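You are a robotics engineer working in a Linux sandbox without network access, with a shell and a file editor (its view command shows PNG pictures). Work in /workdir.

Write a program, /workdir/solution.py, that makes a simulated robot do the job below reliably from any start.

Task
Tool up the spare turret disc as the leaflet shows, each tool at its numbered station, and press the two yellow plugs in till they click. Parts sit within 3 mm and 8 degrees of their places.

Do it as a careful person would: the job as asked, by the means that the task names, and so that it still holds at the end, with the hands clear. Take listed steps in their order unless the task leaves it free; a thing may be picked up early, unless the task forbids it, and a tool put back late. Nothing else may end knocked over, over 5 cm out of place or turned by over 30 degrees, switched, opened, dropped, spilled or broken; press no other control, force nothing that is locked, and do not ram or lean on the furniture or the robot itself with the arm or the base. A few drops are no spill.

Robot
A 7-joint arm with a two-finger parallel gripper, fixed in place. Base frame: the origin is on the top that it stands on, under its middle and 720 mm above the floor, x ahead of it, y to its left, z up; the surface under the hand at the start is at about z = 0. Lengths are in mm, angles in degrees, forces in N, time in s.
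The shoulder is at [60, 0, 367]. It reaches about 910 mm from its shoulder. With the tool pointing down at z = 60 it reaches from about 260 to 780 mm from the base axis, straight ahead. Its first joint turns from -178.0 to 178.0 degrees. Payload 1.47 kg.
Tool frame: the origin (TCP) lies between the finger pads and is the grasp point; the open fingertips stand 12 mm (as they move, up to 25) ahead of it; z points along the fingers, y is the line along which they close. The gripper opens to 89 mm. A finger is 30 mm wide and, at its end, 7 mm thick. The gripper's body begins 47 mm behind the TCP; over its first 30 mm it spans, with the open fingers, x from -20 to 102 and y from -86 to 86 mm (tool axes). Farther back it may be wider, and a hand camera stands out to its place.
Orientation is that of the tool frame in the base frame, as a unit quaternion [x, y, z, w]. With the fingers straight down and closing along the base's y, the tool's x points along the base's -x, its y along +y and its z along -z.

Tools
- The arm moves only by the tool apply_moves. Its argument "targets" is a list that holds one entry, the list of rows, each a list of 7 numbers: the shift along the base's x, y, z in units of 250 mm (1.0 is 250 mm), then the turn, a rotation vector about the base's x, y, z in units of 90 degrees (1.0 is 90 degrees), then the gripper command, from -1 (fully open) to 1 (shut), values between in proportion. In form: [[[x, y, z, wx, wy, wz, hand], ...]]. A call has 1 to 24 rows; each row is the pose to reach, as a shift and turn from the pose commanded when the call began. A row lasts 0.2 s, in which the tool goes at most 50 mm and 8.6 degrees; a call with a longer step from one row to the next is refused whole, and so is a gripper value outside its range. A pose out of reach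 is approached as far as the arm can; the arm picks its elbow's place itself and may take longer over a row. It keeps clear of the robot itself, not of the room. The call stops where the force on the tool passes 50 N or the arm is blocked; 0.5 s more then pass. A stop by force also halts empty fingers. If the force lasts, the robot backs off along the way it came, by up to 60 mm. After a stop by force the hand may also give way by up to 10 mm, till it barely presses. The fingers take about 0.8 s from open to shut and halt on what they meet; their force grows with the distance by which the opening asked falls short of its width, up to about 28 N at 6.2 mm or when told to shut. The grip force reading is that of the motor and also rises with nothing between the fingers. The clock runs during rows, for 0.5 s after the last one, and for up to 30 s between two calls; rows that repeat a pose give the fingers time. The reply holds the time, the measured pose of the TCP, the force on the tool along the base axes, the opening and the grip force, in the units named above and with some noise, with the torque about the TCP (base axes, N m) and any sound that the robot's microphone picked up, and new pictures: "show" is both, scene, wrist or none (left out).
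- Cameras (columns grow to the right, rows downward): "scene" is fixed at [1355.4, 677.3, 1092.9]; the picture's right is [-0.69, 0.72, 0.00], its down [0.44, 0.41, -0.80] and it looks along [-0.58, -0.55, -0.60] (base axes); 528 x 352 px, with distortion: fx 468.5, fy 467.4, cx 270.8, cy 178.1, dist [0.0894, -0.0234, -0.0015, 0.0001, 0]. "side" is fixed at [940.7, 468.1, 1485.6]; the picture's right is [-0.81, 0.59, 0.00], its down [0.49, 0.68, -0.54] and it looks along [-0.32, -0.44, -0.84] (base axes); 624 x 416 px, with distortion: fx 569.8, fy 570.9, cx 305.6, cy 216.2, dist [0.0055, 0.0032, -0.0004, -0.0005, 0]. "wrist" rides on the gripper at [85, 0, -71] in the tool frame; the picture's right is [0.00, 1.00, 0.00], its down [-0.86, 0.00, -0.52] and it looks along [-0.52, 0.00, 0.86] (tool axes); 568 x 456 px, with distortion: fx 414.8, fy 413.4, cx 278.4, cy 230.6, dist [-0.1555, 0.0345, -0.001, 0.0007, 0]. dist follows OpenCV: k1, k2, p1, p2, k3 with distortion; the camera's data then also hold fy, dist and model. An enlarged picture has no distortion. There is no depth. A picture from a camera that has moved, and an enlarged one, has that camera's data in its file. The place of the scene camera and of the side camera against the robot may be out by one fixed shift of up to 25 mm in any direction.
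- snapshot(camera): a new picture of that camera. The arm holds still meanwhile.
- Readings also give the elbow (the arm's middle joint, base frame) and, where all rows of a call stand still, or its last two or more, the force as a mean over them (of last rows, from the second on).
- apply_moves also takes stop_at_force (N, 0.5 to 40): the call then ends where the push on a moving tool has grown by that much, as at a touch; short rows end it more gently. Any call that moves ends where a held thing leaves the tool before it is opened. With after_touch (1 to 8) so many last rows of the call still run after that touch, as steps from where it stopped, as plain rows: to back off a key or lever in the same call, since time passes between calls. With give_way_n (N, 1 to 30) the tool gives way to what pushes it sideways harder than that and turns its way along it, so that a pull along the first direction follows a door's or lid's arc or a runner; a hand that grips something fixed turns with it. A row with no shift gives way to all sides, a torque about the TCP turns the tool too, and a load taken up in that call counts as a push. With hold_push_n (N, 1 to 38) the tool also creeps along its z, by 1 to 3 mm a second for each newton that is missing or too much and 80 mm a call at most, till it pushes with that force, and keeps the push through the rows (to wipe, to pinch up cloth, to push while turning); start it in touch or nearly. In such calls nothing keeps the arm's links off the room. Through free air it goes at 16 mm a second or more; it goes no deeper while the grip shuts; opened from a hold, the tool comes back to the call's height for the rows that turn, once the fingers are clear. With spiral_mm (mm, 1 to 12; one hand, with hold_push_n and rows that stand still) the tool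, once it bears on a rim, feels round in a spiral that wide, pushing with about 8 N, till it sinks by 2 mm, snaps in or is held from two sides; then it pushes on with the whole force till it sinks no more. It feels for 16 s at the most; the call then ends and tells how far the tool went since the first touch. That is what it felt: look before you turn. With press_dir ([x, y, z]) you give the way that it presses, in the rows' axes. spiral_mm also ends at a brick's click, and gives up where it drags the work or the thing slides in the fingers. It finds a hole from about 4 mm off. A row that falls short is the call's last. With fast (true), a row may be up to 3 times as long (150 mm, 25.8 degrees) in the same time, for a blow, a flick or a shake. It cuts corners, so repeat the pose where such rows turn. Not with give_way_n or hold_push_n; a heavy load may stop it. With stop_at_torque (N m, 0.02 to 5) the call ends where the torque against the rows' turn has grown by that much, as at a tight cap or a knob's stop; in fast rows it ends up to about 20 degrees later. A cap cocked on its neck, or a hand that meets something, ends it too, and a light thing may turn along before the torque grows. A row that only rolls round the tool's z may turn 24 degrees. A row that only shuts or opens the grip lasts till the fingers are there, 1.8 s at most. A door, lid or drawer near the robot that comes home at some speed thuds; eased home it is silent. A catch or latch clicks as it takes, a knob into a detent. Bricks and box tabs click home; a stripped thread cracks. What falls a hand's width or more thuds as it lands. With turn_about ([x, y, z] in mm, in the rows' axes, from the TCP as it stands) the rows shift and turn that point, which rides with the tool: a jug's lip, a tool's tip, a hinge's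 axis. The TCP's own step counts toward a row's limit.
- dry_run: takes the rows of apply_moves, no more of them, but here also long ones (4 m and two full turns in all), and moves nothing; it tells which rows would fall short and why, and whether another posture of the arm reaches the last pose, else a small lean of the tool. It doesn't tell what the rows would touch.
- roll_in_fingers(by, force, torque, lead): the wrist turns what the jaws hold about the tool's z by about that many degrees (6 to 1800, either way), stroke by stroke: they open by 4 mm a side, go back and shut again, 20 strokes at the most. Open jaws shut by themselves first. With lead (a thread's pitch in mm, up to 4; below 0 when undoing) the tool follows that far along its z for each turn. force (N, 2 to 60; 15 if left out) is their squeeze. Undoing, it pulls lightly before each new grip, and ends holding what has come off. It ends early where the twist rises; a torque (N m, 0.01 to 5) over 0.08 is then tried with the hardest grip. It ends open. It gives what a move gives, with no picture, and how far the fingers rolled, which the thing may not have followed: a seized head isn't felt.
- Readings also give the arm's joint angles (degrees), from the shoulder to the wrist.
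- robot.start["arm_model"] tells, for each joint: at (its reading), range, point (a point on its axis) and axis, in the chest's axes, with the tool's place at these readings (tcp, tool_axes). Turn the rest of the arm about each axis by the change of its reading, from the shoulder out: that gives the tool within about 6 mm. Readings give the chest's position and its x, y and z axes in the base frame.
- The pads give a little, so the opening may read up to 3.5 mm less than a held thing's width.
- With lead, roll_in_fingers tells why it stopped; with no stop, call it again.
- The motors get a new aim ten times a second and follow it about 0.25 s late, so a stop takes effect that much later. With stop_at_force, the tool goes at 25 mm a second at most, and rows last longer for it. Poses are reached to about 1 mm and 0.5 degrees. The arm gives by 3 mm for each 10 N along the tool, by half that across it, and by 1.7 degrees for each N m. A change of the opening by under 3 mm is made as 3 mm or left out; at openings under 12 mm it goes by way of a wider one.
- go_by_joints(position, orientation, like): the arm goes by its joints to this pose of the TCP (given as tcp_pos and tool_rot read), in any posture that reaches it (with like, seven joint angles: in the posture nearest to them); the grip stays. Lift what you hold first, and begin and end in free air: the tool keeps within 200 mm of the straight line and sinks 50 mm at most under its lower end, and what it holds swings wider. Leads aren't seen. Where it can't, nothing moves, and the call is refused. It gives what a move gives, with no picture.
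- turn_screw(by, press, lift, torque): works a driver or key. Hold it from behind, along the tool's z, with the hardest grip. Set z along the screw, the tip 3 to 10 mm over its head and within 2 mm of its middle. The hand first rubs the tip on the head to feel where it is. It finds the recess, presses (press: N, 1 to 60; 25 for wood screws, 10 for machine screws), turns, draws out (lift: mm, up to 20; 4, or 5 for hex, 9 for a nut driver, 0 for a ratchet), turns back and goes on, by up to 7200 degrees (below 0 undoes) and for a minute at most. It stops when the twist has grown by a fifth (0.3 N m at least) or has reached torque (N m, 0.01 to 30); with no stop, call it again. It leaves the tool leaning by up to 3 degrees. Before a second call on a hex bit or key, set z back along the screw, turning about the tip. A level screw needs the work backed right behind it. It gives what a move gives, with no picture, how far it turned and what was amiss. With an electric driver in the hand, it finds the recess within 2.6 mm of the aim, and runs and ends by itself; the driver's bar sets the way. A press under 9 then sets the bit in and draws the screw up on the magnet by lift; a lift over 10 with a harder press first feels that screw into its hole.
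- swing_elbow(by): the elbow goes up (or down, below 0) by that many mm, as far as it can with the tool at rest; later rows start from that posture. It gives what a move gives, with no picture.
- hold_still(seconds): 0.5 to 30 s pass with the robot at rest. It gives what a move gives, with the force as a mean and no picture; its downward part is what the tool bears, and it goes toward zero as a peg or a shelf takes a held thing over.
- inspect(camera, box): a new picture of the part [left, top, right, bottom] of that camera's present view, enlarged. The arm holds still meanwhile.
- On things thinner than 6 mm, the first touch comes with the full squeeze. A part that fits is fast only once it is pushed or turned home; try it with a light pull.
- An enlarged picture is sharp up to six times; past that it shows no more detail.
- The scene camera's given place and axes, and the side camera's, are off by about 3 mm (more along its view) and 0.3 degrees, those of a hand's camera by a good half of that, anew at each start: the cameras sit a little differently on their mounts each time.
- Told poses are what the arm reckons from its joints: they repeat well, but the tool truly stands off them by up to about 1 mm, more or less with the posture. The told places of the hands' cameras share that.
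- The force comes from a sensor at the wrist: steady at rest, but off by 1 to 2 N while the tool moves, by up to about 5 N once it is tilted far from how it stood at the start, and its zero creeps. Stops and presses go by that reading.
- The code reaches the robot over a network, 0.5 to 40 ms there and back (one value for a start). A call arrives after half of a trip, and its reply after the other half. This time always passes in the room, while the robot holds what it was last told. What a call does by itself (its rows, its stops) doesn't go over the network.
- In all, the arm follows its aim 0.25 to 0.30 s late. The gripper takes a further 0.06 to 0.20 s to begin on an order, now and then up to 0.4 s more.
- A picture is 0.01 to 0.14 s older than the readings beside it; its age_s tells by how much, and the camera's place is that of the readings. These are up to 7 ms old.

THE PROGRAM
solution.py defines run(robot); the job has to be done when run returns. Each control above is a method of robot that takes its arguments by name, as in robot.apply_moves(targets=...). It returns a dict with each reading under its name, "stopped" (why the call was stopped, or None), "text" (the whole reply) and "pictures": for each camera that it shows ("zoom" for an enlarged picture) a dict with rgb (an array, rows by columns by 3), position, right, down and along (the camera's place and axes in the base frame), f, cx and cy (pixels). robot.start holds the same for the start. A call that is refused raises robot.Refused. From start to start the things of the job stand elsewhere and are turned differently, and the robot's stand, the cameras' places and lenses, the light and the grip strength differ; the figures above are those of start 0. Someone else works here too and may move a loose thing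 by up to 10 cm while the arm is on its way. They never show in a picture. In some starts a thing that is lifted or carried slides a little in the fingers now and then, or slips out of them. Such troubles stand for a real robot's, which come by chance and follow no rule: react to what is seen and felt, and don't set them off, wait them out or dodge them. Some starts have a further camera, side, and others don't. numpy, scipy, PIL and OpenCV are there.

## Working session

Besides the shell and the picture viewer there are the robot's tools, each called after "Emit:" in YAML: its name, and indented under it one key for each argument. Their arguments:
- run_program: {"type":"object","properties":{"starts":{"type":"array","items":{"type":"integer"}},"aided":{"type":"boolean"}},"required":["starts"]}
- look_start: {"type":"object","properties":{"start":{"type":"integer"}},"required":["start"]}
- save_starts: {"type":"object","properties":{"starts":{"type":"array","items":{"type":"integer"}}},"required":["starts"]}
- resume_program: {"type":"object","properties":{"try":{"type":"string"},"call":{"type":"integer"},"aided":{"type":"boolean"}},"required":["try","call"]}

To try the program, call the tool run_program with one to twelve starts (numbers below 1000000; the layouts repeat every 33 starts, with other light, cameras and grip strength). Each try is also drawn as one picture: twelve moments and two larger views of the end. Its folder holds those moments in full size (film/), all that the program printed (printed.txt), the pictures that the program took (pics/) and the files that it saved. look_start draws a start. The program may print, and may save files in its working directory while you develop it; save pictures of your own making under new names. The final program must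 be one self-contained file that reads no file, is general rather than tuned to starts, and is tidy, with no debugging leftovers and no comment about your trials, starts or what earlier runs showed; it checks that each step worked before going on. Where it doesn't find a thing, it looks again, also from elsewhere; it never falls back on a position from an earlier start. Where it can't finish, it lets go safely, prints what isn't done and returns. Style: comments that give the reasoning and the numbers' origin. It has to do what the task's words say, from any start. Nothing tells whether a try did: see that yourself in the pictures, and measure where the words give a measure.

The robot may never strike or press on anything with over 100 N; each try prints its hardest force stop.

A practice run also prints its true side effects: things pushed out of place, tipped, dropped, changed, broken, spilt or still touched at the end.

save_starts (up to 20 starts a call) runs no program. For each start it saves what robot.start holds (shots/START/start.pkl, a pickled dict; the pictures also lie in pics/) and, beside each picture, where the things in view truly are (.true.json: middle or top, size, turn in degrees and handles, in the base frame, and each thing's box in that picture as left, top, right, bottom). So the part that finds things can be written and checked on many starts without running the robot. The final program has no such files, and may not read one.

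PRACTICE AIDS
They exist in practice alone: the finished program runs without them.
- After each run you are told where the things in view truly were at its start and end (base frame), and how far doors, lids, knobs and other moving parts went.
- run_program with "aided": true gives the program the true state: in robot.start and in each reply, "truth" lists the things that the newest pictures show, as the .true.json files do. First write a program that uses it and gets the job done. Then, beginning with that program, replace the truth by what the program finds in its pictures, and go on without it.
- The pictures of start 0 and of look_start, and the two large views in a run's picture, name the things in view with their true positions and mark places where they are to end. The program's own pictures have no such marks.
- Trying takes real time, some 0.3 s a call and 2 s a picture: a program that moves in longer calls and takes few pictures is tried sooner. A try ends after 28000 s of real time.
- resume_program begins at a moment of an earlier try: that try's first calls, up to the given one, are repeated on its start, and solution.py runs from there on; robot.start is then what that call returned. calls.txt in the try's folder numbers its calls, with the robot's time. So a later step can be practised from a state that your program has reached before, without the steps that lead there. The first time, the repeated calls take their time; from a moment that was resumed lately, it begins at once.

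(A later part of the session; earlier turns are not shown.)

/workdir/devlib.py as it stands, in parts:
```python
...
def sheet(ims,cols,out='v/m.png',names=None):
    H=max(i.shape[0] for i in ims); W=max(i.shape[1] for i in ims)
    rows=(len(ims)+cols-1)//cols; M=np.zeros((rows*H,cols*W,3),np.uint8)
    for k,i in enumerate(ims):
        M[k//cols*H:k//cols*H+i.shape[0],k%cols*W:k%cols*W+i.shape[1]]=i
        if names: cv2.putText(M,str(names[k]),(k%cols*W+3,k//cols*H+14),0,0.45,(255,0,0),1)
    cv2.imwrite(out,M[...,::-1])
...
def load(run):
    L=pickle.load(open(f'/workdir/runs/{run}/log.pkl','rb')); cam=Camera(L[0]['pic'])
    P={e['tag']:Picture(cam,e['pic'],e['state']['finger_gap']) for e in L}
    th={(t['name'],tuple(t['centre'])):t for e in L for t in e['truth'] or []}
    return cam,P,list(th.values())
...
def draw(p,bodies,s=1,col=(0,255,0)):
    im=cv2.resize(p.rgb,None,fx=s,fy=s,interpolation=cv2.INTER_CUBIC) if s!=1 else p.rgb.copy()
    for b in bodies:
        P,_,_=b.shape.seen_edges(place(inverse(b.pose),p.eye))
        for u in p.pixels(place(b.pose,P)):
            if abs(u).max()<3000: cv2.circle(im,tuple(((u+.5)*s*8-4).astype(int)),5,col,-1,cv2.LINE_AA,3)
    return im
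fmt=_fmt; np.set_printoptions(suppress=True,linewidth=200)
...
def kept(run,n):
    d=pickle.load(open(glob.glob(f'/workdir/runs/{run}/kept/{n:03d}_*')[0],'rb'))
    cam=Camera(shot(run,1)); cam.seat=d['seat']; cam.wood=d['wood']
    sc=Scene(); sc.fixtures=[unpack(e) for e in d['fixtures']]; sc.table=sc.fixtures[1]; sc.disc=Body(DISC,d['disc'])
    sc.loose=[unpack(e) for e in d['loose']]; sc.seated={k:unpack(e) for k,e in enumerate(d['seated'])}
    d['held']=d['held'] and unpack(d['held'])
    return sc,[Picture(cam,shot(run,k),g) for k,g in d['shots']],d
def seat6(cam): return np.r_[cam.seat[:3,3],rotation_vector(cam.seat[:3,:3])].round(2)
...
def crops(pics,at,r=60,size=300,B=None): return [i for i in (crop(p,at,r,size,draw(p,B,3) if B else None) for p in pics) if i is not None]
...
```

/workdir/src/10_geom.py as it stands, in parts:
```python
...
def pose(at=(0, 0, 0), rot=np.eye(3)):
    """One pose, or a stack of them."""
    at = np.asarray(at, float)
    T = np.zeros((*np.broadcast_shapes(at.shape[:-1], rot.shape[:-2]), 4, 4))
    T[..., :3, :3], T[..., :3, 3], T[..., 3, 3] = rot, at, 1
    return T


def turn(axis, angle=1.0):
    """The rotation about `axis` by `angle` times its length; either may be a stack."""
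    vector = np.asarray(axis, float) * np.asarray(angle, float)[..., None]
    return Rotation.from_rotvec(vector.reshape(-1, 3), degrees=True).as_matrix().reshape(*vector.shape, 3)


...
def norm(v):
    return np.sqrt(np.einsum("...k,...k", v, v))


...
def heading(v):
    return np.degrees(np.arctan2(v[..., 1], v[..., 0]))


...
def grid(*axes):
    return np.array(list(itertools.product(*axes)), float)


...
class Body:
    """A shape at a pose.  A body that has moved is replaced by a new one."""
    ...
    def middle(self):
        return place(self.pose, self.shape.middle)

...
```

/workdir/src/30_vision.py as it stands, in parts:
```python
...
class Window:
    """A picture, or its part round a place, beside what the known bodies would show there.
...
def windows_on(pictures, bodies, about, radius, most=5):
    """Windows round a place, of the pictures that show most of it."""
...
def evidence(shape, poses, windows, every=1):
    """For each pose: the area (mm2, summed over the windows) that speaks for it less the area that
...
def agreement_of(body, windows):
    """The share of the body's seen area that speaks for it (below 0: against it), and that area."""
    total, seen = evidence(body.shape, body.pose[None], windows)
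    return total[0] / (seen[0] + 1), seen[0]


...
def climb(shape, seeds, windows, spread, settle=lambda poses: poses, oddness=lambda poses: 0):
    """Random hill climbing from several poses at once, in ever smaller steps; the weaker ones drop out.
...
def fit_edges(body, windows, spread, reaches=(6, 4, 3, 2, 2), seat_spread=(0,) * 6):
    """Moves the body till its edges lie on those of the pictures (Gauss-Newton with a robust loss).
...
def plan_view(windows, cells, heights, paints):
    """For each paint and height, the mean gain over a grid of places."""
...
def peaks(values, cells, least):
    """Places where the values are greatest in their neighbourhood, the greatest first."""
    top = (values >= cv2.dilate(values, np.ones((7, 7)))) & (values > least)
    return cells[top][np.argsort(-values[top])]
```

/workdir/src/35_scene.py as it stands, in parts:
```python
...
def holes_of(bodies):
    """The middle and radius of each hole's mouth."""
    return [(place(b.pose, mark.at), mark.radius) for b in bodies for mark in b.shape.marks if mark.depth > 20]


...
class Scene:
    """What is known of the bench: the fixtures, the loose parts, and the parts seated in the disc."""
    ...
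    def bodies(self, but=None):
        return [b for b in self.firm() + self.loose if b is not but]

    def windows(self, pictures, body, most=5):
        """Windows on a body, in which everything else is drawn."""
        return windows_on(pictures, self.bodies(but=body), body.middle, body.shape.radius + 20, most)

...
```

Emit:
resume_program:
  try: "015_start5"
  call: 50

```text
start 5: the program ran to its end; ended at 101 s after 7 calls; force stops 0; side effects: none; picture: runs/017_start5/film.png
truly, at the start (base frame, mm): round tool holder middle [304.0, 237.0, 32.0], turned 83.0 degrees; brass reducing sleeve middle [306.0, -208.0, 19.0], turned 121.0 degrees; round tool holder middle [732.0, 252.0, 32.0], turned -107.0 degrees; twist drill middle [286.0, -47.0, 66.0], turned -135.0 degrees; round tool holder middle [807.0, 359.0, 32.0], turned 58.0 degrees; countersink middle [168.0, -166.0, 49.0], turned -135.0 degrees; round tool holder middle [566.0, 528.0, 32.0], turned 61.0 degrees; brass reducing sleeve middle [456.0, -117.0, 19.0], turned -104.0 degrees; thread tap middle [247.0, -87.0, 56.0], turned -135.0 degrees; square turning holder middle [411.0, 315.0, 14.0], turned 115.0 degrees; square turning holder middle [676.0, 119.0, 33.0], turned 30.0 degrees; yellow blanking plug middle [642.0, 303.0, 39.0], turned -135.0 degrees; yellow blanking plug middle [689.0, 349.0, 39.0], turned -135.0 degrees; leaflet middle [784.0, -31.0, 133.0], turned -133.0 degrees
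truly, at the end (base frame, mm): round tool holder middle [304.0, 237.0, 32.0], turned 83.0 degrees; brass reducing sleeve middle [306.0, -208.0, 19.0], turned 121.0 degrees; round tool holder middle [732.0, 252.0, 32.0], turned -107.0 degrees; twist drill middle [286.0, -47.0, 66.0], turned -135.0 degrees; round tool holder middle [807.0, 359.0, 32.0], turned 58.0 degrees; brass reducing sleeve middle [272.0, -127.0, 19.0], turned 62.0 degrees; countersink middle [168.0, -166.0, 49.0], turned -135.0 degrees; round tool holder middle [566.0, 528.0, 32.0], turned 61.0 degrees; brass reducing sleeve middle [456.0, -117.0, 19.0], turned -104.0 degrees; thread tap middle [247.0, -87.0, 56.0], turned -135.0 degrees; square turning holder middle [411.0, 315.0, 14.0], turned 115.0 degrees; square turning holder middle [676.0, 119.0, 33.0], turned 30.0 degrees; yellow blanking plug middle [411.0, -5.0, 58.0], turned -158.0 degrees; yellow blanking plug middle [689.0, 349.0, 39.0], turned -135.0 degrees; leaflet middle [784.0, -31.0, 133.0], turned -133.0 degrees
[0, 0, 0, 0, 0, 0, 1] {'hold_push_n': 28, 'press_dir': [0, 0, -1]} time: 93.3 | tcp_pos: [412.7, -3.5, 84.7] | wrist_force: [-7.4, 0.9, 27.5] | moment: [-0.07, 0.32, 0.02] | finger_gap: 17.9
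[-0.002, 0, 0, 0, 0, 0, 1] {'hold_push_n': 28, 'press_dir': [0, 0, -1]} time: 94.5 | tcp_pos: [412.7, -3.5, 84.7] | wrist_force: [-6.0, 1.2, 25.7] | moment: [-0.06, 0.28, 0.0] | finger_gap: 17.9
[-0.002, 0, 0, 0, 0, 0, 1] {'hold_push_n': 28, 'press_dir': [0, 0, -1]} time: 95.7 | tcp_pos: [412.6, -3.4, 84.6] | wrist_force: [-5.1, -0.6, 28.0] | moment: [-0.11, 0.28, 0.02] | finger_gap: 17.9
[-0.002, 0, 0, 0, 0, 0, 1] {'hold_push_n': 28, 'press_dir': [0, 0, -1]} time: 96.8 | tcp_pos: [412.6, -3.4, 84.6] | wrist_force: [-5.0, -0.7, 27.7] | moment: [-0.1, 0.28, 0.03] | finger_gap: 17.9
[-0.002, 0, 0, 0, 0, 0, 1] {'hold_push_n': 28, 'press_dir': [0, 0, -1]} time: 98.0 | tcp_pos: [412.6, -3.4, 84.6] | wrist_force: [-3.3, -0.6, 26.9] | moment: [-0.12, 0.25, 0.02] | finger_gap: 17.9
[0, 0, 0, 0, 0, 0, 0.2] {} time: 99.5 | tcp_pos: [412.5, -3.4, 84.7] | wrist_force: [0.4, 0.4, 0.2] | moment: [-0.06, 0.05, 0.01] | finger_gap: 35.5
[0, 0, 0.2, 0, 0, 0, 0.2] {} time: 100.5 | tcp_pos: [409.1, -3.5, 125.9] | wrist_force: [0.1, 0.5, 0.2] | moment: [-0.07, 0.0, 0.01] | finger_gap: 35.5
```

```bash
cd /workdir; cat > solution.py <<'E'
import numpy as np
def run(robot):
    def go(rows, **k):
        r = robot.apply_moves(targets=[rows], **k)
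        skip=('chest','elbow','joint','grasp','mean','tool_rot','moment','finger')
        print(np.round(np.array(rows[-1][:2])*250,1), k.get('hold_push_n'), ' | '.join(l for l in r['text'].split('\n') if not l.startswith(skip))[:320])
        return r
    r=robot.start; aim=np.array(r['tcp_pos'][:2]); f0=np.array(r['wrist_force'][:2])
    for F in (6,9,12,15,18,21,24,27,30,30):
        d=aim-r['tcp_pos'][:2]+0.5*(np.array(r['wrist_force'][:2])-f0)
        r=go([[d[0]/250,d[1]/250,0,0,0,0,1]]*5, hold_push_n=F, press_dir=[0,0,-1])
        if 'snap' in r['text']: break
    r=go([[0,0,0,0,0,0,1]]*5, hold_push_n=F, press_dir=[0,0,-1])
    go([[0,0,0,0,0,0,0.2]])
    go([[0,0,0.1,0,0,0,0.2],[0,0,0.2,0,0,0,0.2]])
E
```

```text
(no output)
```

Emit:
resume_program:
  try: "015_start5"
  call: 50

```text
start 5: the program ran to its end; ended at 111 s after 13 calls; force stops 0; side effects: none; picture: runs/018_start5/film.png
truly, at the start (base frame, mm): round tool holder middle [304.0, 237.0, 32.0], turned 83.0 degrees; brass reducing sleeve middle [306.0, -208.0, 19.0], turned 121.0 degrees; round tool holder middle [732.0, 252.0, 32.0], turned -107.0 degrees; twist drill middle [286.0, -47.0, 66.0], turned -135.0 degrees; round tool holder middle [807.0, 359.0, 32.0], turned 58.0 degrees; countersink middle [168.0, -166.0, 49.0], turned -135.0 degrees; round tool holder middle [566.0, 528.0, 32.0], turned 61.0 degrees; brass reducing sleeve middle [456.0, -117.0, 19.0], turned -104.0 degrees; thread tap middle [247.0, -87.0, 56.0], turned -135.0 degrees; square turning holder middle [411.0, 315.0, 14.0], turned 115.0 degrees; square turning holder middle [676.0, 119.0, 33.0], turned 30.0 degrees; yellow blanking plug middle [642.0, 303.0, 39.0], turned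 -135.0 degrees; yellow blanking plug middle [689.0, 349.0, 39.0], turned -135.0 degrees; leaflet middle [784.0, -31.0, 133.0], turned -133.0 degrees
truly, at the end (base frame, mm): round tool holder middle [304.0, 237.0, 32.0], turned 83.0 degrees; brass reducing sleeve middle [306.0, -208.0, 19.0], turned 121.0 degrees; round tool holder middle [732.0, 252.0, 32.0], turned -107.0 degrees; twist drill middle [286.0, -47.0, 66.0], turned -135.0 degrees; round tool holder middle [807.0, 359.0, 32.0], turned 58.0 degrees; brass reducing sleeve middle [272.0, -127.0, 19.0], turned 62.0 degrees; countersink middle [168.0, -166.0, 49.0], turned -135.0 degrees; round tool holder middle [566.0, 528.0, 32.0], turned 61.0 degrees; brass reducing sleeve middle [456.0, -117.0, 19.0], turned -104.0 degrees; thread tap middle [247.0, -87.0, 56.0], turned -135.0 degrees; square turning holder middle [411.0, 315.0, 14.0], turned 115.0 degrees; square turning holder middle [676.0, 119.0, 33.0], turned 30.0 degrees; yellow blanking plug middle [411.0, -5.0, 57.0], turned -158.0 degrees; yellow blanking plug middle [689.0, 349.0, 39.0], turned -135.0 degrees; leaflet middle [784.0, -31.0, 133.0], turned -133.0 degrees
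[0. 0.] 6 time: 92.3 | tcp_pos: [410.9, -3.2, 88.4] | wrist_force: [-0.9, 0.9, 4.4]
[-0.8  0.2] 9 time: 93.9 | tcp_pos: [410.9, -3.2, 88.3] | wrist_force: [-1.5, 0.6, 9.9]
[-1.   0.1] 12 time: 95.5 | tcp_pos: [410.8, -3.1, 88.2] | wrist_force: [-0.6, -0.8, 11.8]
[-0.5 -0.8] 15 time: 97.0 | tcp_pos: [410.9, -3.2, 87.9] | wrist_force: [-1.5, 0.6, 14.6]
[-1.   0.1] 18 time: 98.6 | tcp_pos: [410.9, -3.3, 87.8] | wrist_force: [0.8, 1.0, 15.9]
[0.1 0.3] 21 time: 100.1 | tcp_pos: [411.2, -3.4, 87.1] | wrist_force: [-0.4, 1.0, 19.4]
[-0.8  0.4] 24 time: 101.7 | tcp_pos: [411.3, -3.3, 86.2] | wrist_force: [0.1, -0.7, 22.1]
[-0.7 -0.5] 27 time: 103.2 | tcp_pos: [411.5, -3.1, 84.5] | wrist_force: [-1.0, -0.8, 25.8]
[-1.4 -0.8] 30 time: 104.8 | tcp_pos: [411.5, -3.3, 84.3] | wrist_force: [-1.0, 1.5, 32.5]
[-1.4  0.6] 30 time: 106.4 | tcp_pos: [411.4, -3.2, 84.1] | wrist_force: [2.0, -0.1, 28.0]
[0 0] 30 time: 107.9 | tcp_pos: [411.4, -3.2, 84.0] | wrist_force: [0.9, -0.2, 31.5]
[0 0] None time: 109.9 | tcp_pos: [411.3, -3.2, 84.3] | wrist_force: [0.2, 0.3, 0.0]
[0 0] None time: 110.9 | tcp_pos: [402.4, -3.5, 122.2] | wrist_force: [0.4, 0.7, -0.2]
```

```bash
cd /workdir; sed -i "s/aim=np.array(r\['tcp_pos'\]\[:2\]);/aim=np.array(r['tcp_pos'][:2])-[2,0];/; s/for F in (6,9,12/for F in (3,6,9,12/" solution.py; sed -i "s/'tool_rot','moment',/'tool_rot',/" solution.py; grep -n aim solution.py
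```

```text
8:    r=robot.start; aim=np.array(r['tcp_pos'][:2])-[2,0]; f0=np.array(r['wrist_force'][:2])
10:        d=aim-r['tcp_pos'][:2]+0.5*(np.array(r['wrist_force'][:2])-f0)
```

Emit:
resume_program:
  try: "015_start5"
  call: 50

```text
start 5: the program ran to its end; ended at 104 s after 9 calls; force stops 0; side effects: none; picture: runs/019_start5/film.png
truly, at the start (base frame, mm): round tool holder middle [304.0, 237.0, 32.0], turned 83.0 degrees; brass reducing sleeve middle [306.0, -208.0, 19.0], turned 121.0 degrees; round tool holder middle [732.0, 252.0, 32.0], turned -107.0 degrees; twist drill middle [286.0, -47.0, 66.0], turned -135.0 degrees; round tool holder middle [807.0, 359.0, 32.0], turned 58.0 degrees; countersink middle [168.0, -166.0, 49.0], turned -135.0 degrees; round tool holder middle [566.0, 528.0, 32.0], turned 61.0 degrees; brass reducing sleeve middle [456.0, -117.0, 19.0], turned -104.0 degrees; thread tap middle [247.0, -87.0, 56.0], turned -135.0 degrees; square turning holder middle [411.0, 315.0, 14.0], turned 115.0 degrees; square turning holder middle [676.0, 119.0, 33.0], turned 30.0 degrees; yellow blanking plug middle [642.0, 303.0, 39.0], turned -135.0 degrees; yellow blanking plug middle [689.0, 349.0, 39.0], turned -135.0 degrees; leaflet middle [784.0, -31.0, 133.0], turned -133.0 degrees
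truly, at the end (base frame, mm): round tool holder middle [304.0, 237.0, 32.0], turned 83.0 degrees; brass reducing sleeve middle [306.0, -208.0, 19.0], turned 121.0 degrees; round tool holder middle [732.0, 252.0, 32.0], turned -107.0 degrees; twist drill middle [286.0, -47.0, 66.0], turned -135.0 degrees; round tool holder middle [807.0, 359.0, 32.0], turned 58.0 degrees; brass reducing sleeve middle [272.0, -127.0, 19.0], turned 62.0 degrees; countersink middle [168.0, -166.0, 49.0], turned -135.0 degrees; round tool holder middle [566.0, 528.0, 32.0], turned 61.0 degrees; brass reducing sleeve middle [456.0, -117.0, 19.0], turned -104.0 degrees; thread tap middle [247.0, -87.0, 56.0], turned -135.0 degrees; square turning holder middle [411.0, 315.0, 14.0], turned 115.0 degrees; square turning holder middle [676.0, 119.0, 33.0], turned 30.0 degrees; yellow blanking plug middle [410.0, -5.0, 53.0], turned -159.0 degrees; yellow blanking plug middle [689.0, 349.0, 39.0], turned -135.0 degrees; leaflet middle [784.0, -31.0, 133.0], turned -133.0 degrees
[-2.  0.] 3 time: 92.3 | tcp_pos: [410.6, -3.2, 88.5] | wrist_force: [3.7, 0.6, 1.2] | moment: [-0.05, -0.08, -0.01]
[-0.2  0.1] 6 time: 93.9 | tcp_pos: [410.7, -3.2, 88.4] | wrist_force: [2.4, 0.5, 4.6] | moment: [0.02, -0.02, -0.01]
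[-0.9  0. ] 9 time: 95.5 | tcp_pos: [410.5, -3.2, 88.1] | wrist_force: [3.1, 0.6, 7.0] | moment: [-0.06, -0.01, 0.0]
[-0.4  0.1] 12 time: 97.0 | tcp_pos: [410.7, -3.2, 87.6] | wrist_force: [1.6, -0.8, 12.3] | moment: [-0.11, 0.07, 0.0]
[-1.3 -0.6] 15 time: 98.6 | tcp_pos: [410.4, -3.3, 86.9] | wrist_force: [1.7, 1.2, 15.2] | moment: [-0.06, 0.02, 0.0]
[-1.   0.4] 18 time: 100.1 | tcp_pos: [409.5, -3.2, 83.1] | wrist_force: [-0.3, -0.5, 19.8] | moment: [-0.06, 0.02, -0.05] | heard: snap
[0 0] 18 time: 101.7 | tcp_pos: [409.5, -3.1, 83.1] | wrist_force: [-0.5, -0.6, 19.8] | moment: [-0.1, -0.01, 0.05]
[0 0] None time: 103.3 | tcp_pos: [409.3, -3.2, 83.0] | wrist_force: [0.3, 0.2, 0.1] | moment: [-0.03, 0.04, 0.01]
[0 0] None time: 104.2 | tcp_pos: [404.8, -3.6, 126.7] | wrist_force: [0.5, 0.4, -0.1] | moment: [-0.06, 0.07, 0.0]
```

```bash
cd /workdir; cat > solution.py <<'E'
import numpy as np
def run(robot):
    def go(rows, **k):
        r = robot.apply_moves(targets=[rows], **k)
        skip=('chest','elbow','joint','grasp','mean','finger')
        print(np.round(np.array(rows[-1][:3])*250,1), k.get('hold_push_n'), ' | '.join(l for l in r['text'].split('\n') if not l.startswith(skip))[:320])
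        return r
    go([[0,0,0,0,0,0,0.2]])
    go([[0,0,0.04,0,0,0,0.2],[0,0,0.08,0,0,0,0.2]])
    go([[0,0,0,0,0,0,1]])
    go([[0,0,-0.08,0,0,0,1]],stop_at_force=4)
    for F in (15,28,28):
        r=go([[0,0,0,0,0,0,1]]*6, hold_push_n=F, give_way_n=2, press_dir=[0,0,-1])
    r=go([[0,0,0,0,0,0,1]]*6, hold_push_n=3, give_way_n=2, press_dir=[0,0,-1])
    go([[0,0,0.1,0,0,0,1],[0,0,0.2,0,0,0,1]])
E
```

```text
(no output)
```

Emit:
resume_program:
  try: "015_start5"
  call: 50

```text
start 5: the program ran to its end; ended at 103 s after 9 calls; force stops 0; side effects: none; picture: runs/020_start5/film.png
truly, at the start (base frame, mm): round tool holder middle [304.0, 237.0, 32.0], turned 83.0 degrees; brass reducing sleeve middle [306.0, -208.0, 19.0], turned 121.0 degrees; round tool holder middle [732.0, 252.0, 32.0], turned -107.0 degrees; twist drill middle [286.0, -47.0, 66.0], turned -135.0 degrees; round tool holder middle [807.0, 359.0, 32.0], turned 58.0 degrees; countersink middle [168.0, -166.0, 49.0], turned -135.0 degrees; round tool holder middle [566.0, 528.0, 32.0], turned 61.0 degrees; brass reducing sleeve middle [456.0, -117.0, 19.0], turned -104.0 degrees; thread tap middle [247.0, -87.0, 56.0], turned -135.0 degrees; square turning holder middle [411.0, 315.0, 14.0], turned 115.0 degrees; square turning holder middle [676.0, 119.0, 33.0], turned 30.0 degrees; yellow blanking plug middle [642.0, 303.0, 39.0], turned -135.0 degrees; yellow blanking plug middle [689.0, 349.0, 39.0], turned -135.0 degrees; leaflet middle [784.0, -31.0, 133.0], turned -133.0 degrees
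truly, at the end (base frame, mm): round tool holder middle [304.0, 237.0, 32.0], turned 83.0 degrees; brass reducing sleeve middle [306.0, -208.0, 19.0], turned 121.0 degrees; spot drill middle [207.0, -127.0, 45.0], turned -135.0 degrees; round tool holder middle [732.0, 252.0, 32.0], turned -107.0 degrees; brass reducing sleeve middle [97.0, -230.0, 19.0], turned -25.0 degrees; twist drill middle [286.0, -47.0, 66.0], turned -135.0 degrees; round tool holder middle [807.0, 359.0, 32.0], turned 58.0 degrees; brass reducing sleeve middle [272.0, -127.0, 19.0], turned 62.0 degrees; countersink middle [168.0, -166.0, 49.0], turned -135.0 degrees; round tool holder middle [566.0, 528.0, 32.0], turned 61.0 degrees; brass reducing sleeve middle [456.0, -117.0, 19.0], turned -104.0 degrees; thread tap middle [247.0, -87.0, 56.0], turned -135.0 degrees; square turning holder middle [411.0, 315.0, 14.0], turned 115.0 degrees; square turning holder middle [676.0, 119.0, 33.0], turned 30.0 degrees; yellow blanking plug middle [410.0, -5.0, 53.0], turned -159.0 degrees; yellow blanking plug middle [689.0, 349.0, 39.0], turned -135.0 degrees
[0 0 0] None time: 91.9 | tcp_pos: [410.8, -3.2, 88.3] | tool_rot: [1.0, 0.002, -0.001, -0.004] | wrist_force: [0.4, 0.6, 0.2] | moment: [-0.08, 0.04, 0.01]
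[ 0.  0. 20.] None time: 92.9 | tcp_pos: [411.1, -3.2, 108.6] | tool_rot: [1.0, 0.002, -0.001, -0.004] | wrist_force: [0.4, 0.5, 0.1] | moment: [-0.08, 0.05, 0.01]
[0 0 0] None time: 94.0 | tcp_pos: [411.2, -3.1, 108.7] | tool_rot: [1.0, 0.002, -0.001, -0.004] | wrist_force: [0.5, 0.3, 0.2] | moment: [-0.05, 0.08, 0.0]
[  0.   0. -20.] None time: 95.3 | tcp_pos: [411.5, -2.6, 100.1] | tool_rot: [1.0, 0.003, -0.001, -0.004] | wrist_force: [-0.2, 0.9, 1.1] | moment: [-0.08, 0.01, 0.01] | stopped in row 1: the force on the tool changed by as much as was asked; the commanded pose now lies on the row's line, as far along as the tool got
[0 0 0] 15 time: 97.1 | tcp_pos: [411.9, -2.9, 99.8] | tool_rot: [1.0, 0.002, -0.006, -0.005] | wrist_force: [-2.1, 1.2, 17.5] | moment: [-0.1, 0.2, 0.03]
[0 0 0] 28 time: 98.8 | tcp_pos: [409.7, -3.0, 94.5] | tool_rot: [1.0, 0.0, -0.003, -0.005] | wrist_force: [-1.3, -0.8, 23.3] | moment: [-0.11, 0.07, 0.04] | heard: snap
[0 0 0] 28 time: 100.6 | tcp_pos: [409.7, -3.1, 94.5] | tool_rot: [1.0, 0.002, -0.005, -0.007] | wrist_force: [-2.0, 1.7, 27.9] | moment: [-0.06, 0.05, -0.11]
[0 0 0] 3 time: 102.3 | tcp_pos: [405.3, -3.3, 94.8] | tool_rot: [1.0, 0.004, -0.01, -0.005] | wrist_force: [1.4, 1.0, 3.1] | moment: [-0.06, -0.05, 0.02]
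[ 0.  0. 50.] None time: 103.3 | tcp_pos: [404.8, -3.5, 143.9] | tool_rot: [1.0, 0.004, -0.011, -0.004] | wrist_force: [0.4, 0.4, -0.1] | moment: [-0.07, 0.06, 0.01]
```

```bash
cd /workdir
cat > solution.py <<'E'
import numpy as np
def run(robot):
    def go(rows, **k):
        r = robot.apply_moves(targets=[rows], **k)
        skip=('chest','elbow','grasp','mean')
        print(np.round(np.array(rows[-1][:3])*250,1), ' | '.join(l for l in r['text'].split('\n') if not l.startswith(skip))[:420])
        return r
    print(robot.start['text'][:600])
    robot.snapshot(camera='wrist')
    go([[0,0,0,0,0,0,1]]*3)
    for g in (38,42,46,50,54):
        go([[0,0,0,0,0,0,1-2*g/89]])
    robot.snapshot(camera='wrist')
    robot.snapshot(camera='scene')
E
```

```text
(no output)
```

Emit:
resume_program:
  try: "015_start14"
  call: 109

```text
start 14: the program ran to its end; ended at 229 s after 9 calls; force stops 0; side effects: none; picture: runs/021_start14/film.png
truly, at the start (base frame, mm): round tool holder middle [331.0, 340.0, 32.0], turned -69.0 degrees; brass reducing sleeve middle [298.0, -172.0, 19.0], turned -113.0 degrees; spot drill middle [172.0, -162.0, 45.0], turned -135.0 degrees; round tool holder middle [461.0, 169.0, 36.0], turned -120.0 degrees; brass reducing sleeve middle [247.0, -249.0, 19.0], turned -121.0 degrees; twist drill middle [251.0, -83.0, 66.0], turned -135.0 degrees; round tool holder middle [345.0, 250.0, 32.0], turned 43.0 degrees; brass reducing sleeve middle [177.0, 83.0, 19.0], turned 104.0 degrees; countersink middle [441.0, -98.0, 44.0], turned 41.0 degrees; round tool holder middle [745.0, 358.0, 32.0], turned 121.0 degrees; brass reducing sleeve middle [134.0, -322.0, 19.0], turned 151.0 degrees; thread tap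 middle [211.0, -122.0, 56.0], turned -135.0 degrees; square turning holder middle [591.0, 30.0, 33.0], turned -127.0 degrees; square turning holder middle [498.0, 436.0, 33.0], turned 143.0 degrees; yellow blanking plug middle [607.0, 267.0, 39.0], turned -135.0 degrees; yellow blanking plug middle [653.0, 314.0, 39.0], turned -135.0 degrees
truly, at the end (base frame, mm): round tool holder middle [331.0, 340.0, 32.0], turned -69.0 degrees; brass reducing sleeve middle [298.0, -172.0, 19.0], turned -113.0 degrees; spot drill middle [172.0, -162.0, 45.0], turned -135.0 degrees; round tool holder middle [461.0, 169.0, 36.0], turned -120.0 degrees; round tool holder middle [345.0, 250.0, 32.0], turned 43.0 degrees; brass reducing sleeve middle [177.0, 83.0, 19.0], turned 104.0 degrees; countersink middle [441.0, -98.0, 44.0], turned 41.0 degrees; round tool holder middle [745.0, 358.0, 32.0], turned 121.0 degrees; brass reducing sleeve middle [134.0, -322.0, 19.0], turned 151.0 degrees; thread tap middle [211.0, -122.0, 56.0], turned -135.0 degrees; square turning holder middle [569.0, 25.0, 18.0], turned -83.0 degrees; square turning holder middle [270.0, 50.0, 53.0], turned 180.0 degrees; yellow blanking plug middle [375.0, -40.0, 53.0], turned -155.0 degrees; yellow blanking plug middle [375.0, 140.0, 53.0], turned -130.0 degrees
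time: 223.1
tcp_pos: [282.7, 49.4, 78.5]
tool_rot: [0.997, -0.002, -0.071, -0.004]
wrist_force: [-3.6, -0.6, -3.4]
moment: [0.01, 0.07, -0.01]
finger_gap: 36.0
grasp_force: 28.2
joint angles: [30.1, 0.8, -17.4, 170.0, 8.4, 17.3, 4.8]
elbow: [115.0, 14.1, 658.9]
joints allow a turn about the tool's z of: [170.0, -180.0]
chest position: [0.0, 0.0, 367.0]
chest axes: [[1.0, 0.0, 0.0], [0.0, 1.0, 0.0], [0.0, 0.0, 1.0]]
[0 0 0] time: 224.3 | tcp_pos: [282.6, 49.3, 78.5] | tool_rot: [0.997, -0.002, -0.071, -0.004] | wrist_force: [-3.3, -0.4, -3.5] | moment: [-0.03, 0.08, 0.0] | finger_gap: 36.0 | joint angles: [30.1, 0.8, -17.4, 170.0, 8.4, 17.3, 4.8] | joints allow a turn about the tool's z of: [170.0, -180.0]
[0 0 0] time: 225.6 | tcp_pos: [283.6, 49.8, 77.9] | tool_rot: [0.998, -0.001, -0.07, -0.003] | wrist_force: [0.1, -0.2, -0.1] | moment: [0.02, 0.0, -0.02] | finger_gap: 37.6 | joint angles: [30.2, 1.2, -17.2, 169.9, 9.0, 16.9, 4.4] | joints allow a turn about the tool's z of: [170.0, -180.0]
[0 0 0] time: 226.5 | tcp_pos: [283.6, 49.8, 77.8] | tool_rot: [0.998, -0.001, -0.07, -0.003] | wrist_force: [0.0, -0.1, -0.1] | moment: [0.0, -0.01, -0.02] | finger_gap: 41.6 | joint angles: [30.2, 1.2, -17.2, 169.9, 9.0, 16.9, 4.4] | joints allow a turn about the tool's z of: [170.0, -180.0]
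[0 0 0] time: 227.4 | tcp_pos: [283.5, 49.7, 77.8] | tool_rot: [0.998, -0.001, -0.07, -0.003] | wrist_force: [0.1, -0.1, -0.2] | moment: [0.0, 0.02, -0.02] | finger_gap: 45.5 | joint angles: [30.2, 1.2, -17.2, 169.9, 9.0, 16.9, 4.4] | joints allow a turn about the tool's z of: [170.0, -180.0]
[0 0 0] time: 228.4 | tcp_pos: [283.5, 49.7, 77.7] | tool_rot: [0.998, -0.001, -0.07, -0.003] | wrist_force: [0.0, -0.2, -0.2] | moment: [0.02, 0.0, -0.02] | finger_gap: 49.7 | joint angles: [30.2, 1.2, -17.2, 169.9, 9.0, 16.9, 4.4] | joints allow a turn about the tool's z of: [170.0, -180.0]
[0 0 0] time: 229.3 | tcp_pos: [283.5, 49.7, 77.7] | tool_rot: [0.998, -0.002, -0.07, -0.003] | wrist_force: [0.0, -0.3, -0.2] | moment: [0.03, -0.01, -0.02] | finger_gap: 53.6 | joint angles: [30.2, 1.2, -17.2, 169.9, 9.0, 16.8, 4.4] | joints allow a turn about the tool's z of: [170.0, -180.0]
```

```bash
cd /workdir; cat > t13.py <<'E'
from devlib import *
for run in ['015_start1','015_start5','015_start13','015_start14','014_start0']:
    sc,pics,d=kept(run,1)
    H=holes_of(sc.fixtures)
    out=[]
    for t in d['truth']:
        if any(k in t['name'] for k in ('twist','spot','thread','plug')) and t['centre'][2]>30:
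            h=min(H,key=lambda h:norm((h[0]-t['centre'])[:2])); out.append('%s%s'%(t['name'][:5],fmt((h[0]-t['centre'])[:2])))
    print(run,seat6(pics[0].camera),*out,[fmt(b.pose[:2,3])+'%.1f'%heading(b.pose[:3,0]) for b in sc.fixtures[2:]])
sc,pics,d=kept('015_start14',1)
ims=crops(pics,sc.fixtures[3].middle,170,480,sc.fixtures[2:]+[sc.disc]); sheet(ims[:6],3)
E
python3 t13.py
```

```text
015_start1 [ 1.35  2.19  3.14 -0.11  0.05  0.05] spot [-0.4 -0.8] twist[-0.4 -0.8] threa[-0.4 -0.8] yello[0.4 0.2] yello[0.4 0.3] ['[585.4 -199.8]0.0', '[34.6 -200.8]-0.0', '[283.4 -546.6]15.0', '[73.0 -596.7]2.5']
015_start5 [ 0.47 -0.3  -1.93  0.11  0.01 -0.01] spot [-1.2 -1.1] twist[-0.4 -2.5] threa[-1.3 -1.8] yello[-0.6 -1.1] yello[-0.8 -0.6] ['[589.8 307.0]44.8', '[200.4 -82.8]44.6', '[711.5 35.7]47.5', '[509.7 -336.9]45.4']
015_start13 [-0.71  0.26 -0.93  0.41  0.18  0.13] spot [-0.5 -1.0] twist[-0.5 -1.1] threa[-0.5 -1.0] yello[0.5 -0.4] yello[0.5 -0.4] ['[585.5 -250.4]-0.0', '[34.6 -251.0]-0.0', '[414.1 -508.1]3.9', '[69.8 -638.2]1.3']
015_start14 [-0.96  2.02  0.92  0.2   0.04  0.06] spot [1.5 -0.0] twist[1.6 0.3] threa[2.1 -0.4] yello[0.7 0.4] yello[1.2 0.2] ['[556.0 272.3]45.1', '[167.8 -116.8]45.1', '[751.3 46.2]36.3', '[474.4 -371.5]46.0']
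014_start0 [-1.7  -1.57 -1.83 -0.17 -0.    0.01] spot [0.2 -0.6] twist[0.2 0.0] threa[0.2 -0.3] yello[0.5 0.2] yello[0.5 0.1] ['[585.5 -249.8]180.0', '[35.0 -250.4]0.3', '[455.9 -565.8]3.7', '[69.8 -648.2]0.5']
```

View /workdir/v/m.png

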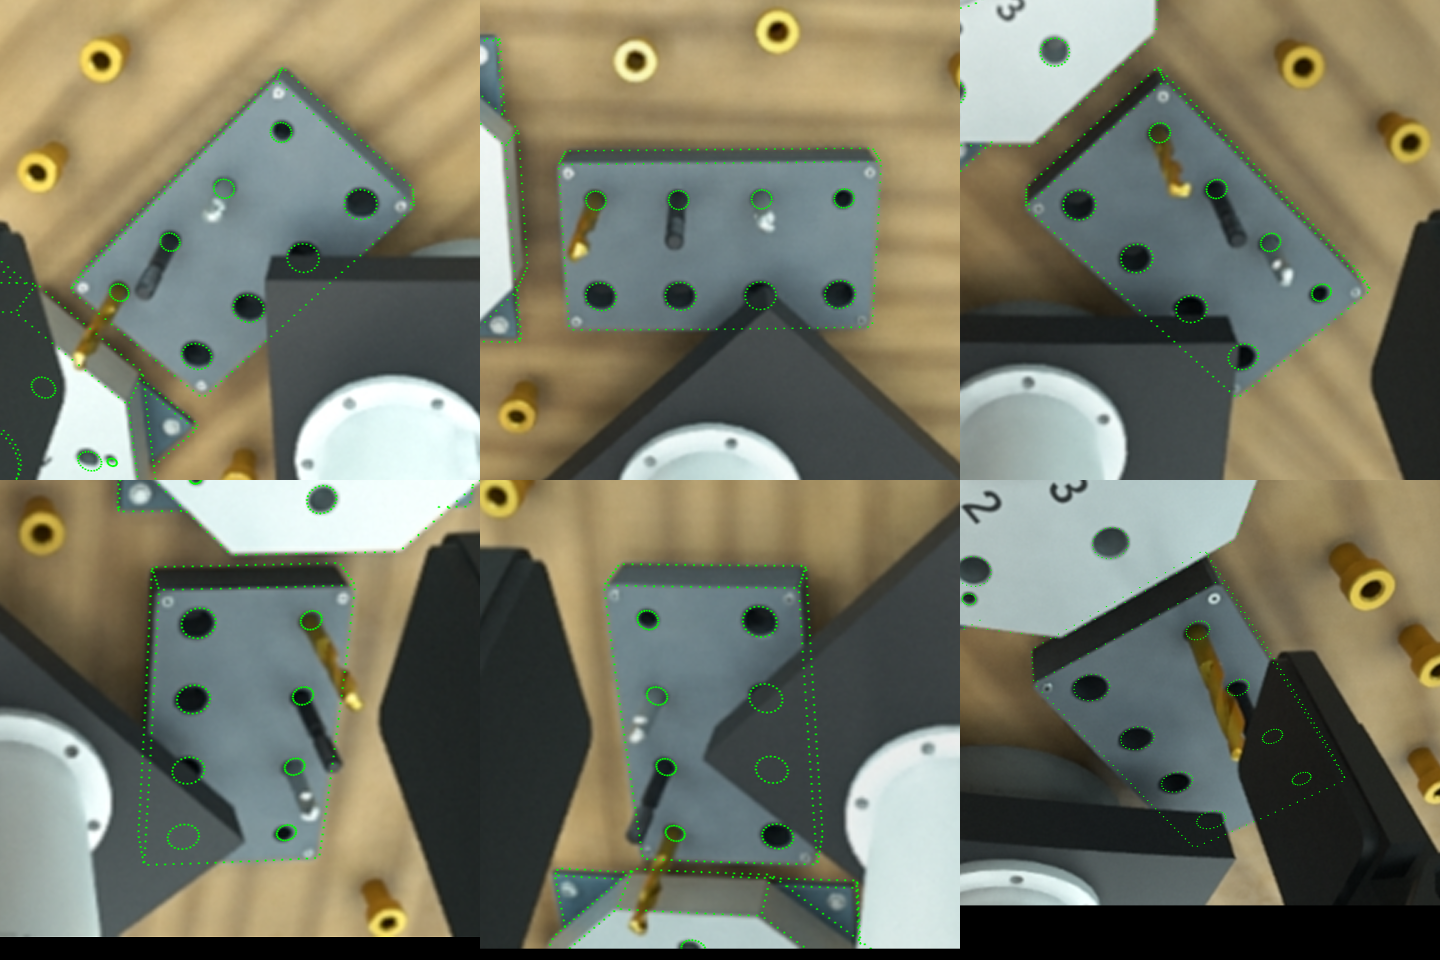

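```bash
cd /workdir; cat > t13.py <<'E'
from devlib import *
for run in ['015_start1','015_start5','015_start13','015_start14','014_start0']:
    sc,pics,d=kept(run,1)
    for t in d['truth']:
        if t['name']=='leaflet':
            Q=turn(Z,t['yaw']+180); print(run,t['centre'],t['size'],t['yaw']+180,(np.array(t['centre'])*[1,1,0]+Q@[0,96.5,0]).round(),fmt(sc.fixtures[4].pose[:2,3]),heading(sc.fixtures[4].pose[:3,0]).round(1))
    print([l.strip() for l in open(f'runs/{run}/log.txt') if 'fixture paper' in l])
sc,pics,d=kept('015_start1',1)
sheet([draw(p,sc.fixtures[2:]+[sc.disc]) for p in [pics[k] for k in (0,1,7,8,9,10)]],3)
E
python3 t13.py
```

```text
['25   30.1 fixture paper 0.78', '25   30.1 fixture paper 0', '49   61.2 fixture paper 0.87', '49   61.2 fixture paper 0.39']
015_start5 [784.0, -31.0, 133.0] [420.0, 193.0, 265.0] 47.0 [713.  35.   0.] [711.5 35.7] 47.5
['25   30.4 fixture paper 0.93', '25   30.4 fixture paper 0.94']
015_start13 [421.0, -604.0, 133.0] [420.0, 193.0, 265.0] 4.0 [ 414. -508.    0.] [414.1 -508.1] 3.9
['25   28.5 fixture paper 0.95', '25   28.5 fixture paper 0', '49   65.7 fixture paper 0.95', '49   65.7 fixture paper 0.90']
['26   33.7 fixture paper 0.94', '26   33.7 fixture paper 0.91']
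['25   30.0 fixture paper 0.95', '25   30.0 fixture paper 0.95']
```

View /workdir/v/m.png

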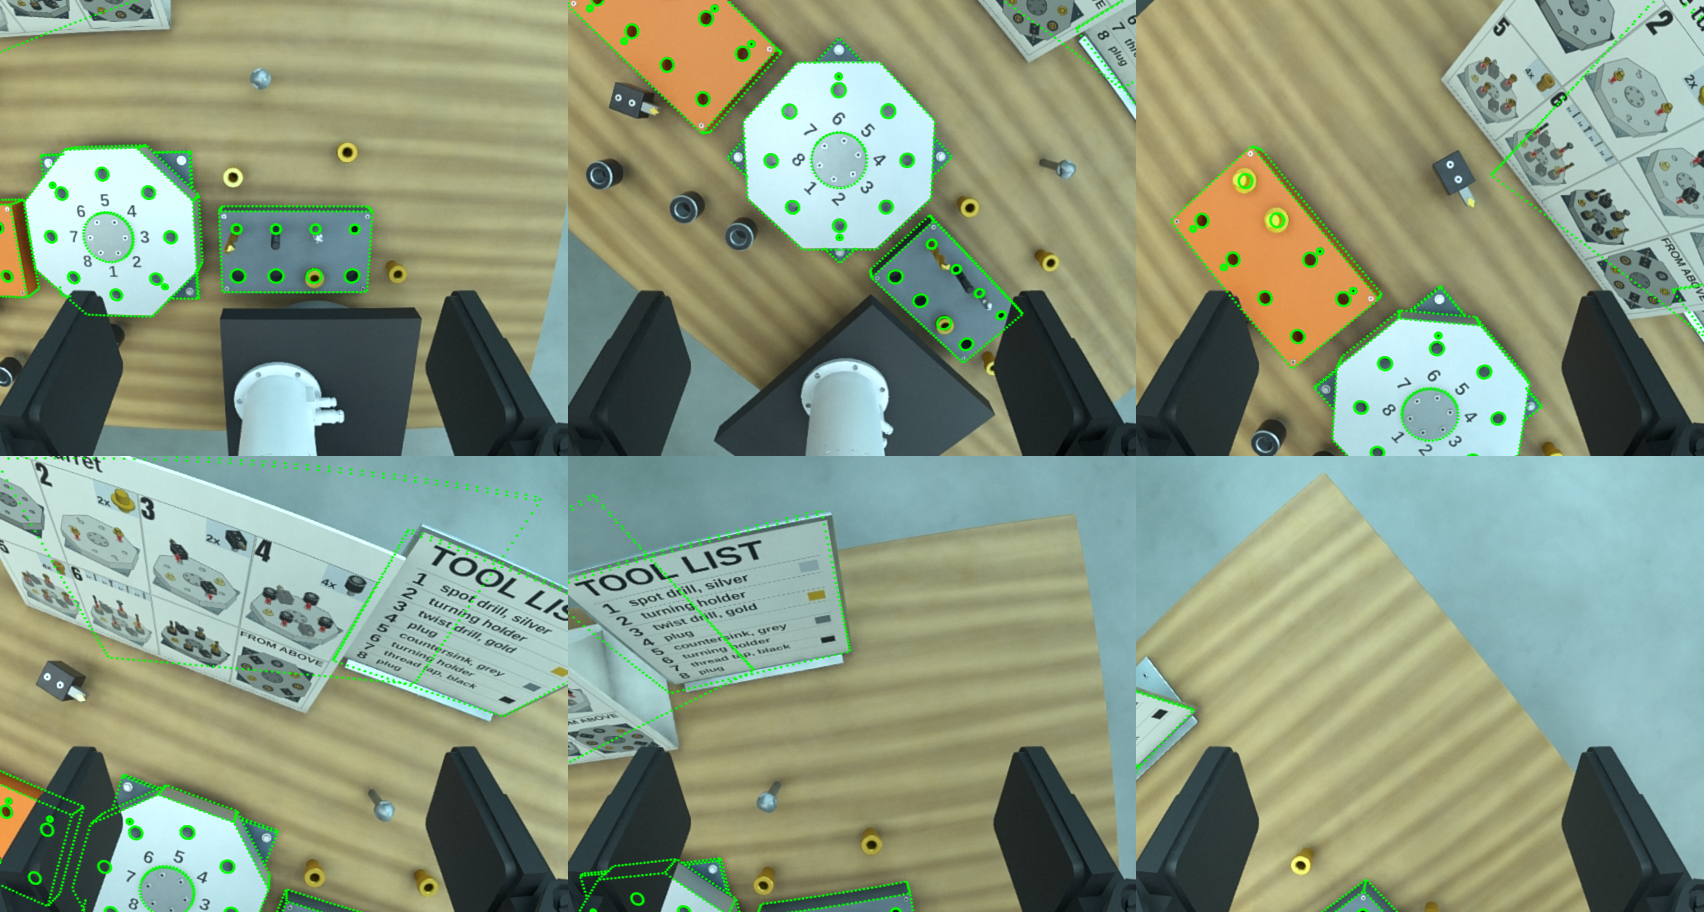

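```bash
cd /workdir; cat > t14.py <<'E'
from devlib import *
run=sys.argv[1]
sc0,pics,d=kept(run,1); pics=pics[:11]; pics[0].camera.seat=np.eye(4)
sc=Scene(); sc.fixtures=sc0.fixtures[:4]; sc.table=sc0.table; sc.disc=sc0.disc
cells=sc.cells(8); wholes=[Window(p,sc.fixtures[:2]) for p in pics]
plan=plan_view(wholes,cells,[110],['paper'])[0,0]
broad=cv2.GaussianBlur(np.maximum(plan,0),(0,0),5); P=peaks(broad,cells,0.2); print(P, sc.table.pose[:2,3], sc.table.shape.corners.max(0))
for shape in (LEAFLET,TOOL_LIST):
  for spot in P[:5]:
    about=np.array([*spot,shape.middle[2]]); W=windows_on(pics,sc.bodies(),about,shape.radius+90)
    x,y,yaw=grid(range(-90,91,30),range(-90,91,30),range(0,360,15)).T
    seeds=pose(np.column_stack([x,y,0*x])+about,turn(Z,yaw))@pose(-shape.middle)
    seeds=seeds[np.argsort(-evidence(shape,seeds,W,3)[0])[:10]]
    T,tot,ag=climb(shape,seeds,W,(12,12,0,0,0,6)); b=Body(shape,T); W2=sc.windows(pics,b)
    f,m,_=fit_edges(b,W2,(8,8,0,0,0,4),(10,8,6,4,3,2))
    print(spot,fmt(T[:2,3]),'%.1f'%heading(T[:3,0]),'tot %.0f ag %.2f'%(tot,ag),'->',fmt(f.pose[:2,3]),'%.1f'%heading(f.pose[:3,0]),'m %.2f'%m,fmt(agreement_of(f,W2)))
im=np.hstack([np.clip(plan*127+128,0,255),np.clip(broad*255,0,255)]).astype(np.uint8); cv2.imwrite('v/m.png',cv2.resize(im,None,fx=4,fy=4,interpolation=0))
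E
python3 t14.py 015_start1; python3 t14.py 015_start13; python3 -c "
import json,glob
for n in range(33):
    L={}
    for f in glob.glob(f'/workdir/shots/{n}/pics/*.true.json'):
        for t in json.load(open(f))['things']:
            if t['name']=='leaflet': L=t
    print(n,L.get('centre'),L.get('yaw'),end='; ')
"
```

```text
[[ 284. -592.]
 [ 292. -216.]] [ 310. -280.] [420. 670.   0.]
[ 284. -592.] [412.7 -519.0] 0.5 tot 114457 ag 0.93 -> [419.2 -518.9] -1.3 m 0.74 (0.91 97005.08)
[ 292. -216.] [193.8 -68.2] -2.7 tot -21161 ag -0.47 -> [195.4 -70.8] -1.5 m 0.10 (-0.57 74262.41)
[ 284. -592.] [331.8 -521.5] 0.1 tot 73693 ag 0.93 -> [337.5 -518.3] -1.0 m 0.33 (0.92 71002.69)
[ 292. -216.] [197.3 -214.4] 80.0 tot -13134 ag -0.35 -> [201.3 -217.3] 81.9 m 0.09 (-0.42 42882.23)
[[ 310.00003052 -600.        ]
 [ 374.00003052 -600.        ]
 [ 302.00003052 -272.        ]] [ 309.99990845 -325.00006104] [659.99987793 414.99993896   0.        ]
[ 310.00003052 -600.        ] [409.6 -501.8] 4.6 tot 119889 ag 0.92 -> [413.4 -505.1] 4.0 m 0.56 (0.93 118787.81)
[ 374.00003052 -600.        ] [404.1 -506.5] 4.8 tot 121195 ag 0.95 -> [413.4 -505.1] 4.0 m 0.56 (0.90 118727.32)
[ 302.00003052 -272.        ] [85.6 -47.6] 51.9 tot -12961 ag -1.00 -> [89.0 -37.4] 52.5 m 0.05 (-0.98 41165.03)
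[ 310.00003052 -600.        ] [401.9 -515.2] 12.9 tot 67649 ag 0.94 -> [403.2 -517.7] 12.1 m 0.20 (0.93 65767.10)
[ 374.00003052 -600.        ] [416.8 -510.2] 7.6 tot 64738 ag 0.95 -> [413.7 -509.1] 8.3 m 0.22 (0.94 66074.18)
[ 302.00003052 -272.        ] [133.0 -178.5] 39.2 tot -15323 ag -0.89 -> [131.6 -181.3] 40.4 m 0.10 (-0.88 28763.12)
0 None None; 1 None None; 2 None None; 3 None None; 4 None None; 5 [784.0, -31.0, 133.0] -133.0; 6 None None; 7 None None; 8 None None; 9 None None; 10 None None; 11 None None; 12 None None; 13 [421.0, -604.0, 133.0] -176.0; 14 None None; 15 None None; 16 None None; 17 None None; 18 None None; 19 [411.0, -621.0, 133.0] -177.0; 20 None None; 21 None None; 22 [496.0, -590.0, 133.0] 175.0; 23 None None; 24 None None; 25 None None; 26 None None; 27 None None; 28 None None; 29 None None; 30 None None; 31 None None; 32 [401.0, -599.0, 133.0] -179.0; 
```

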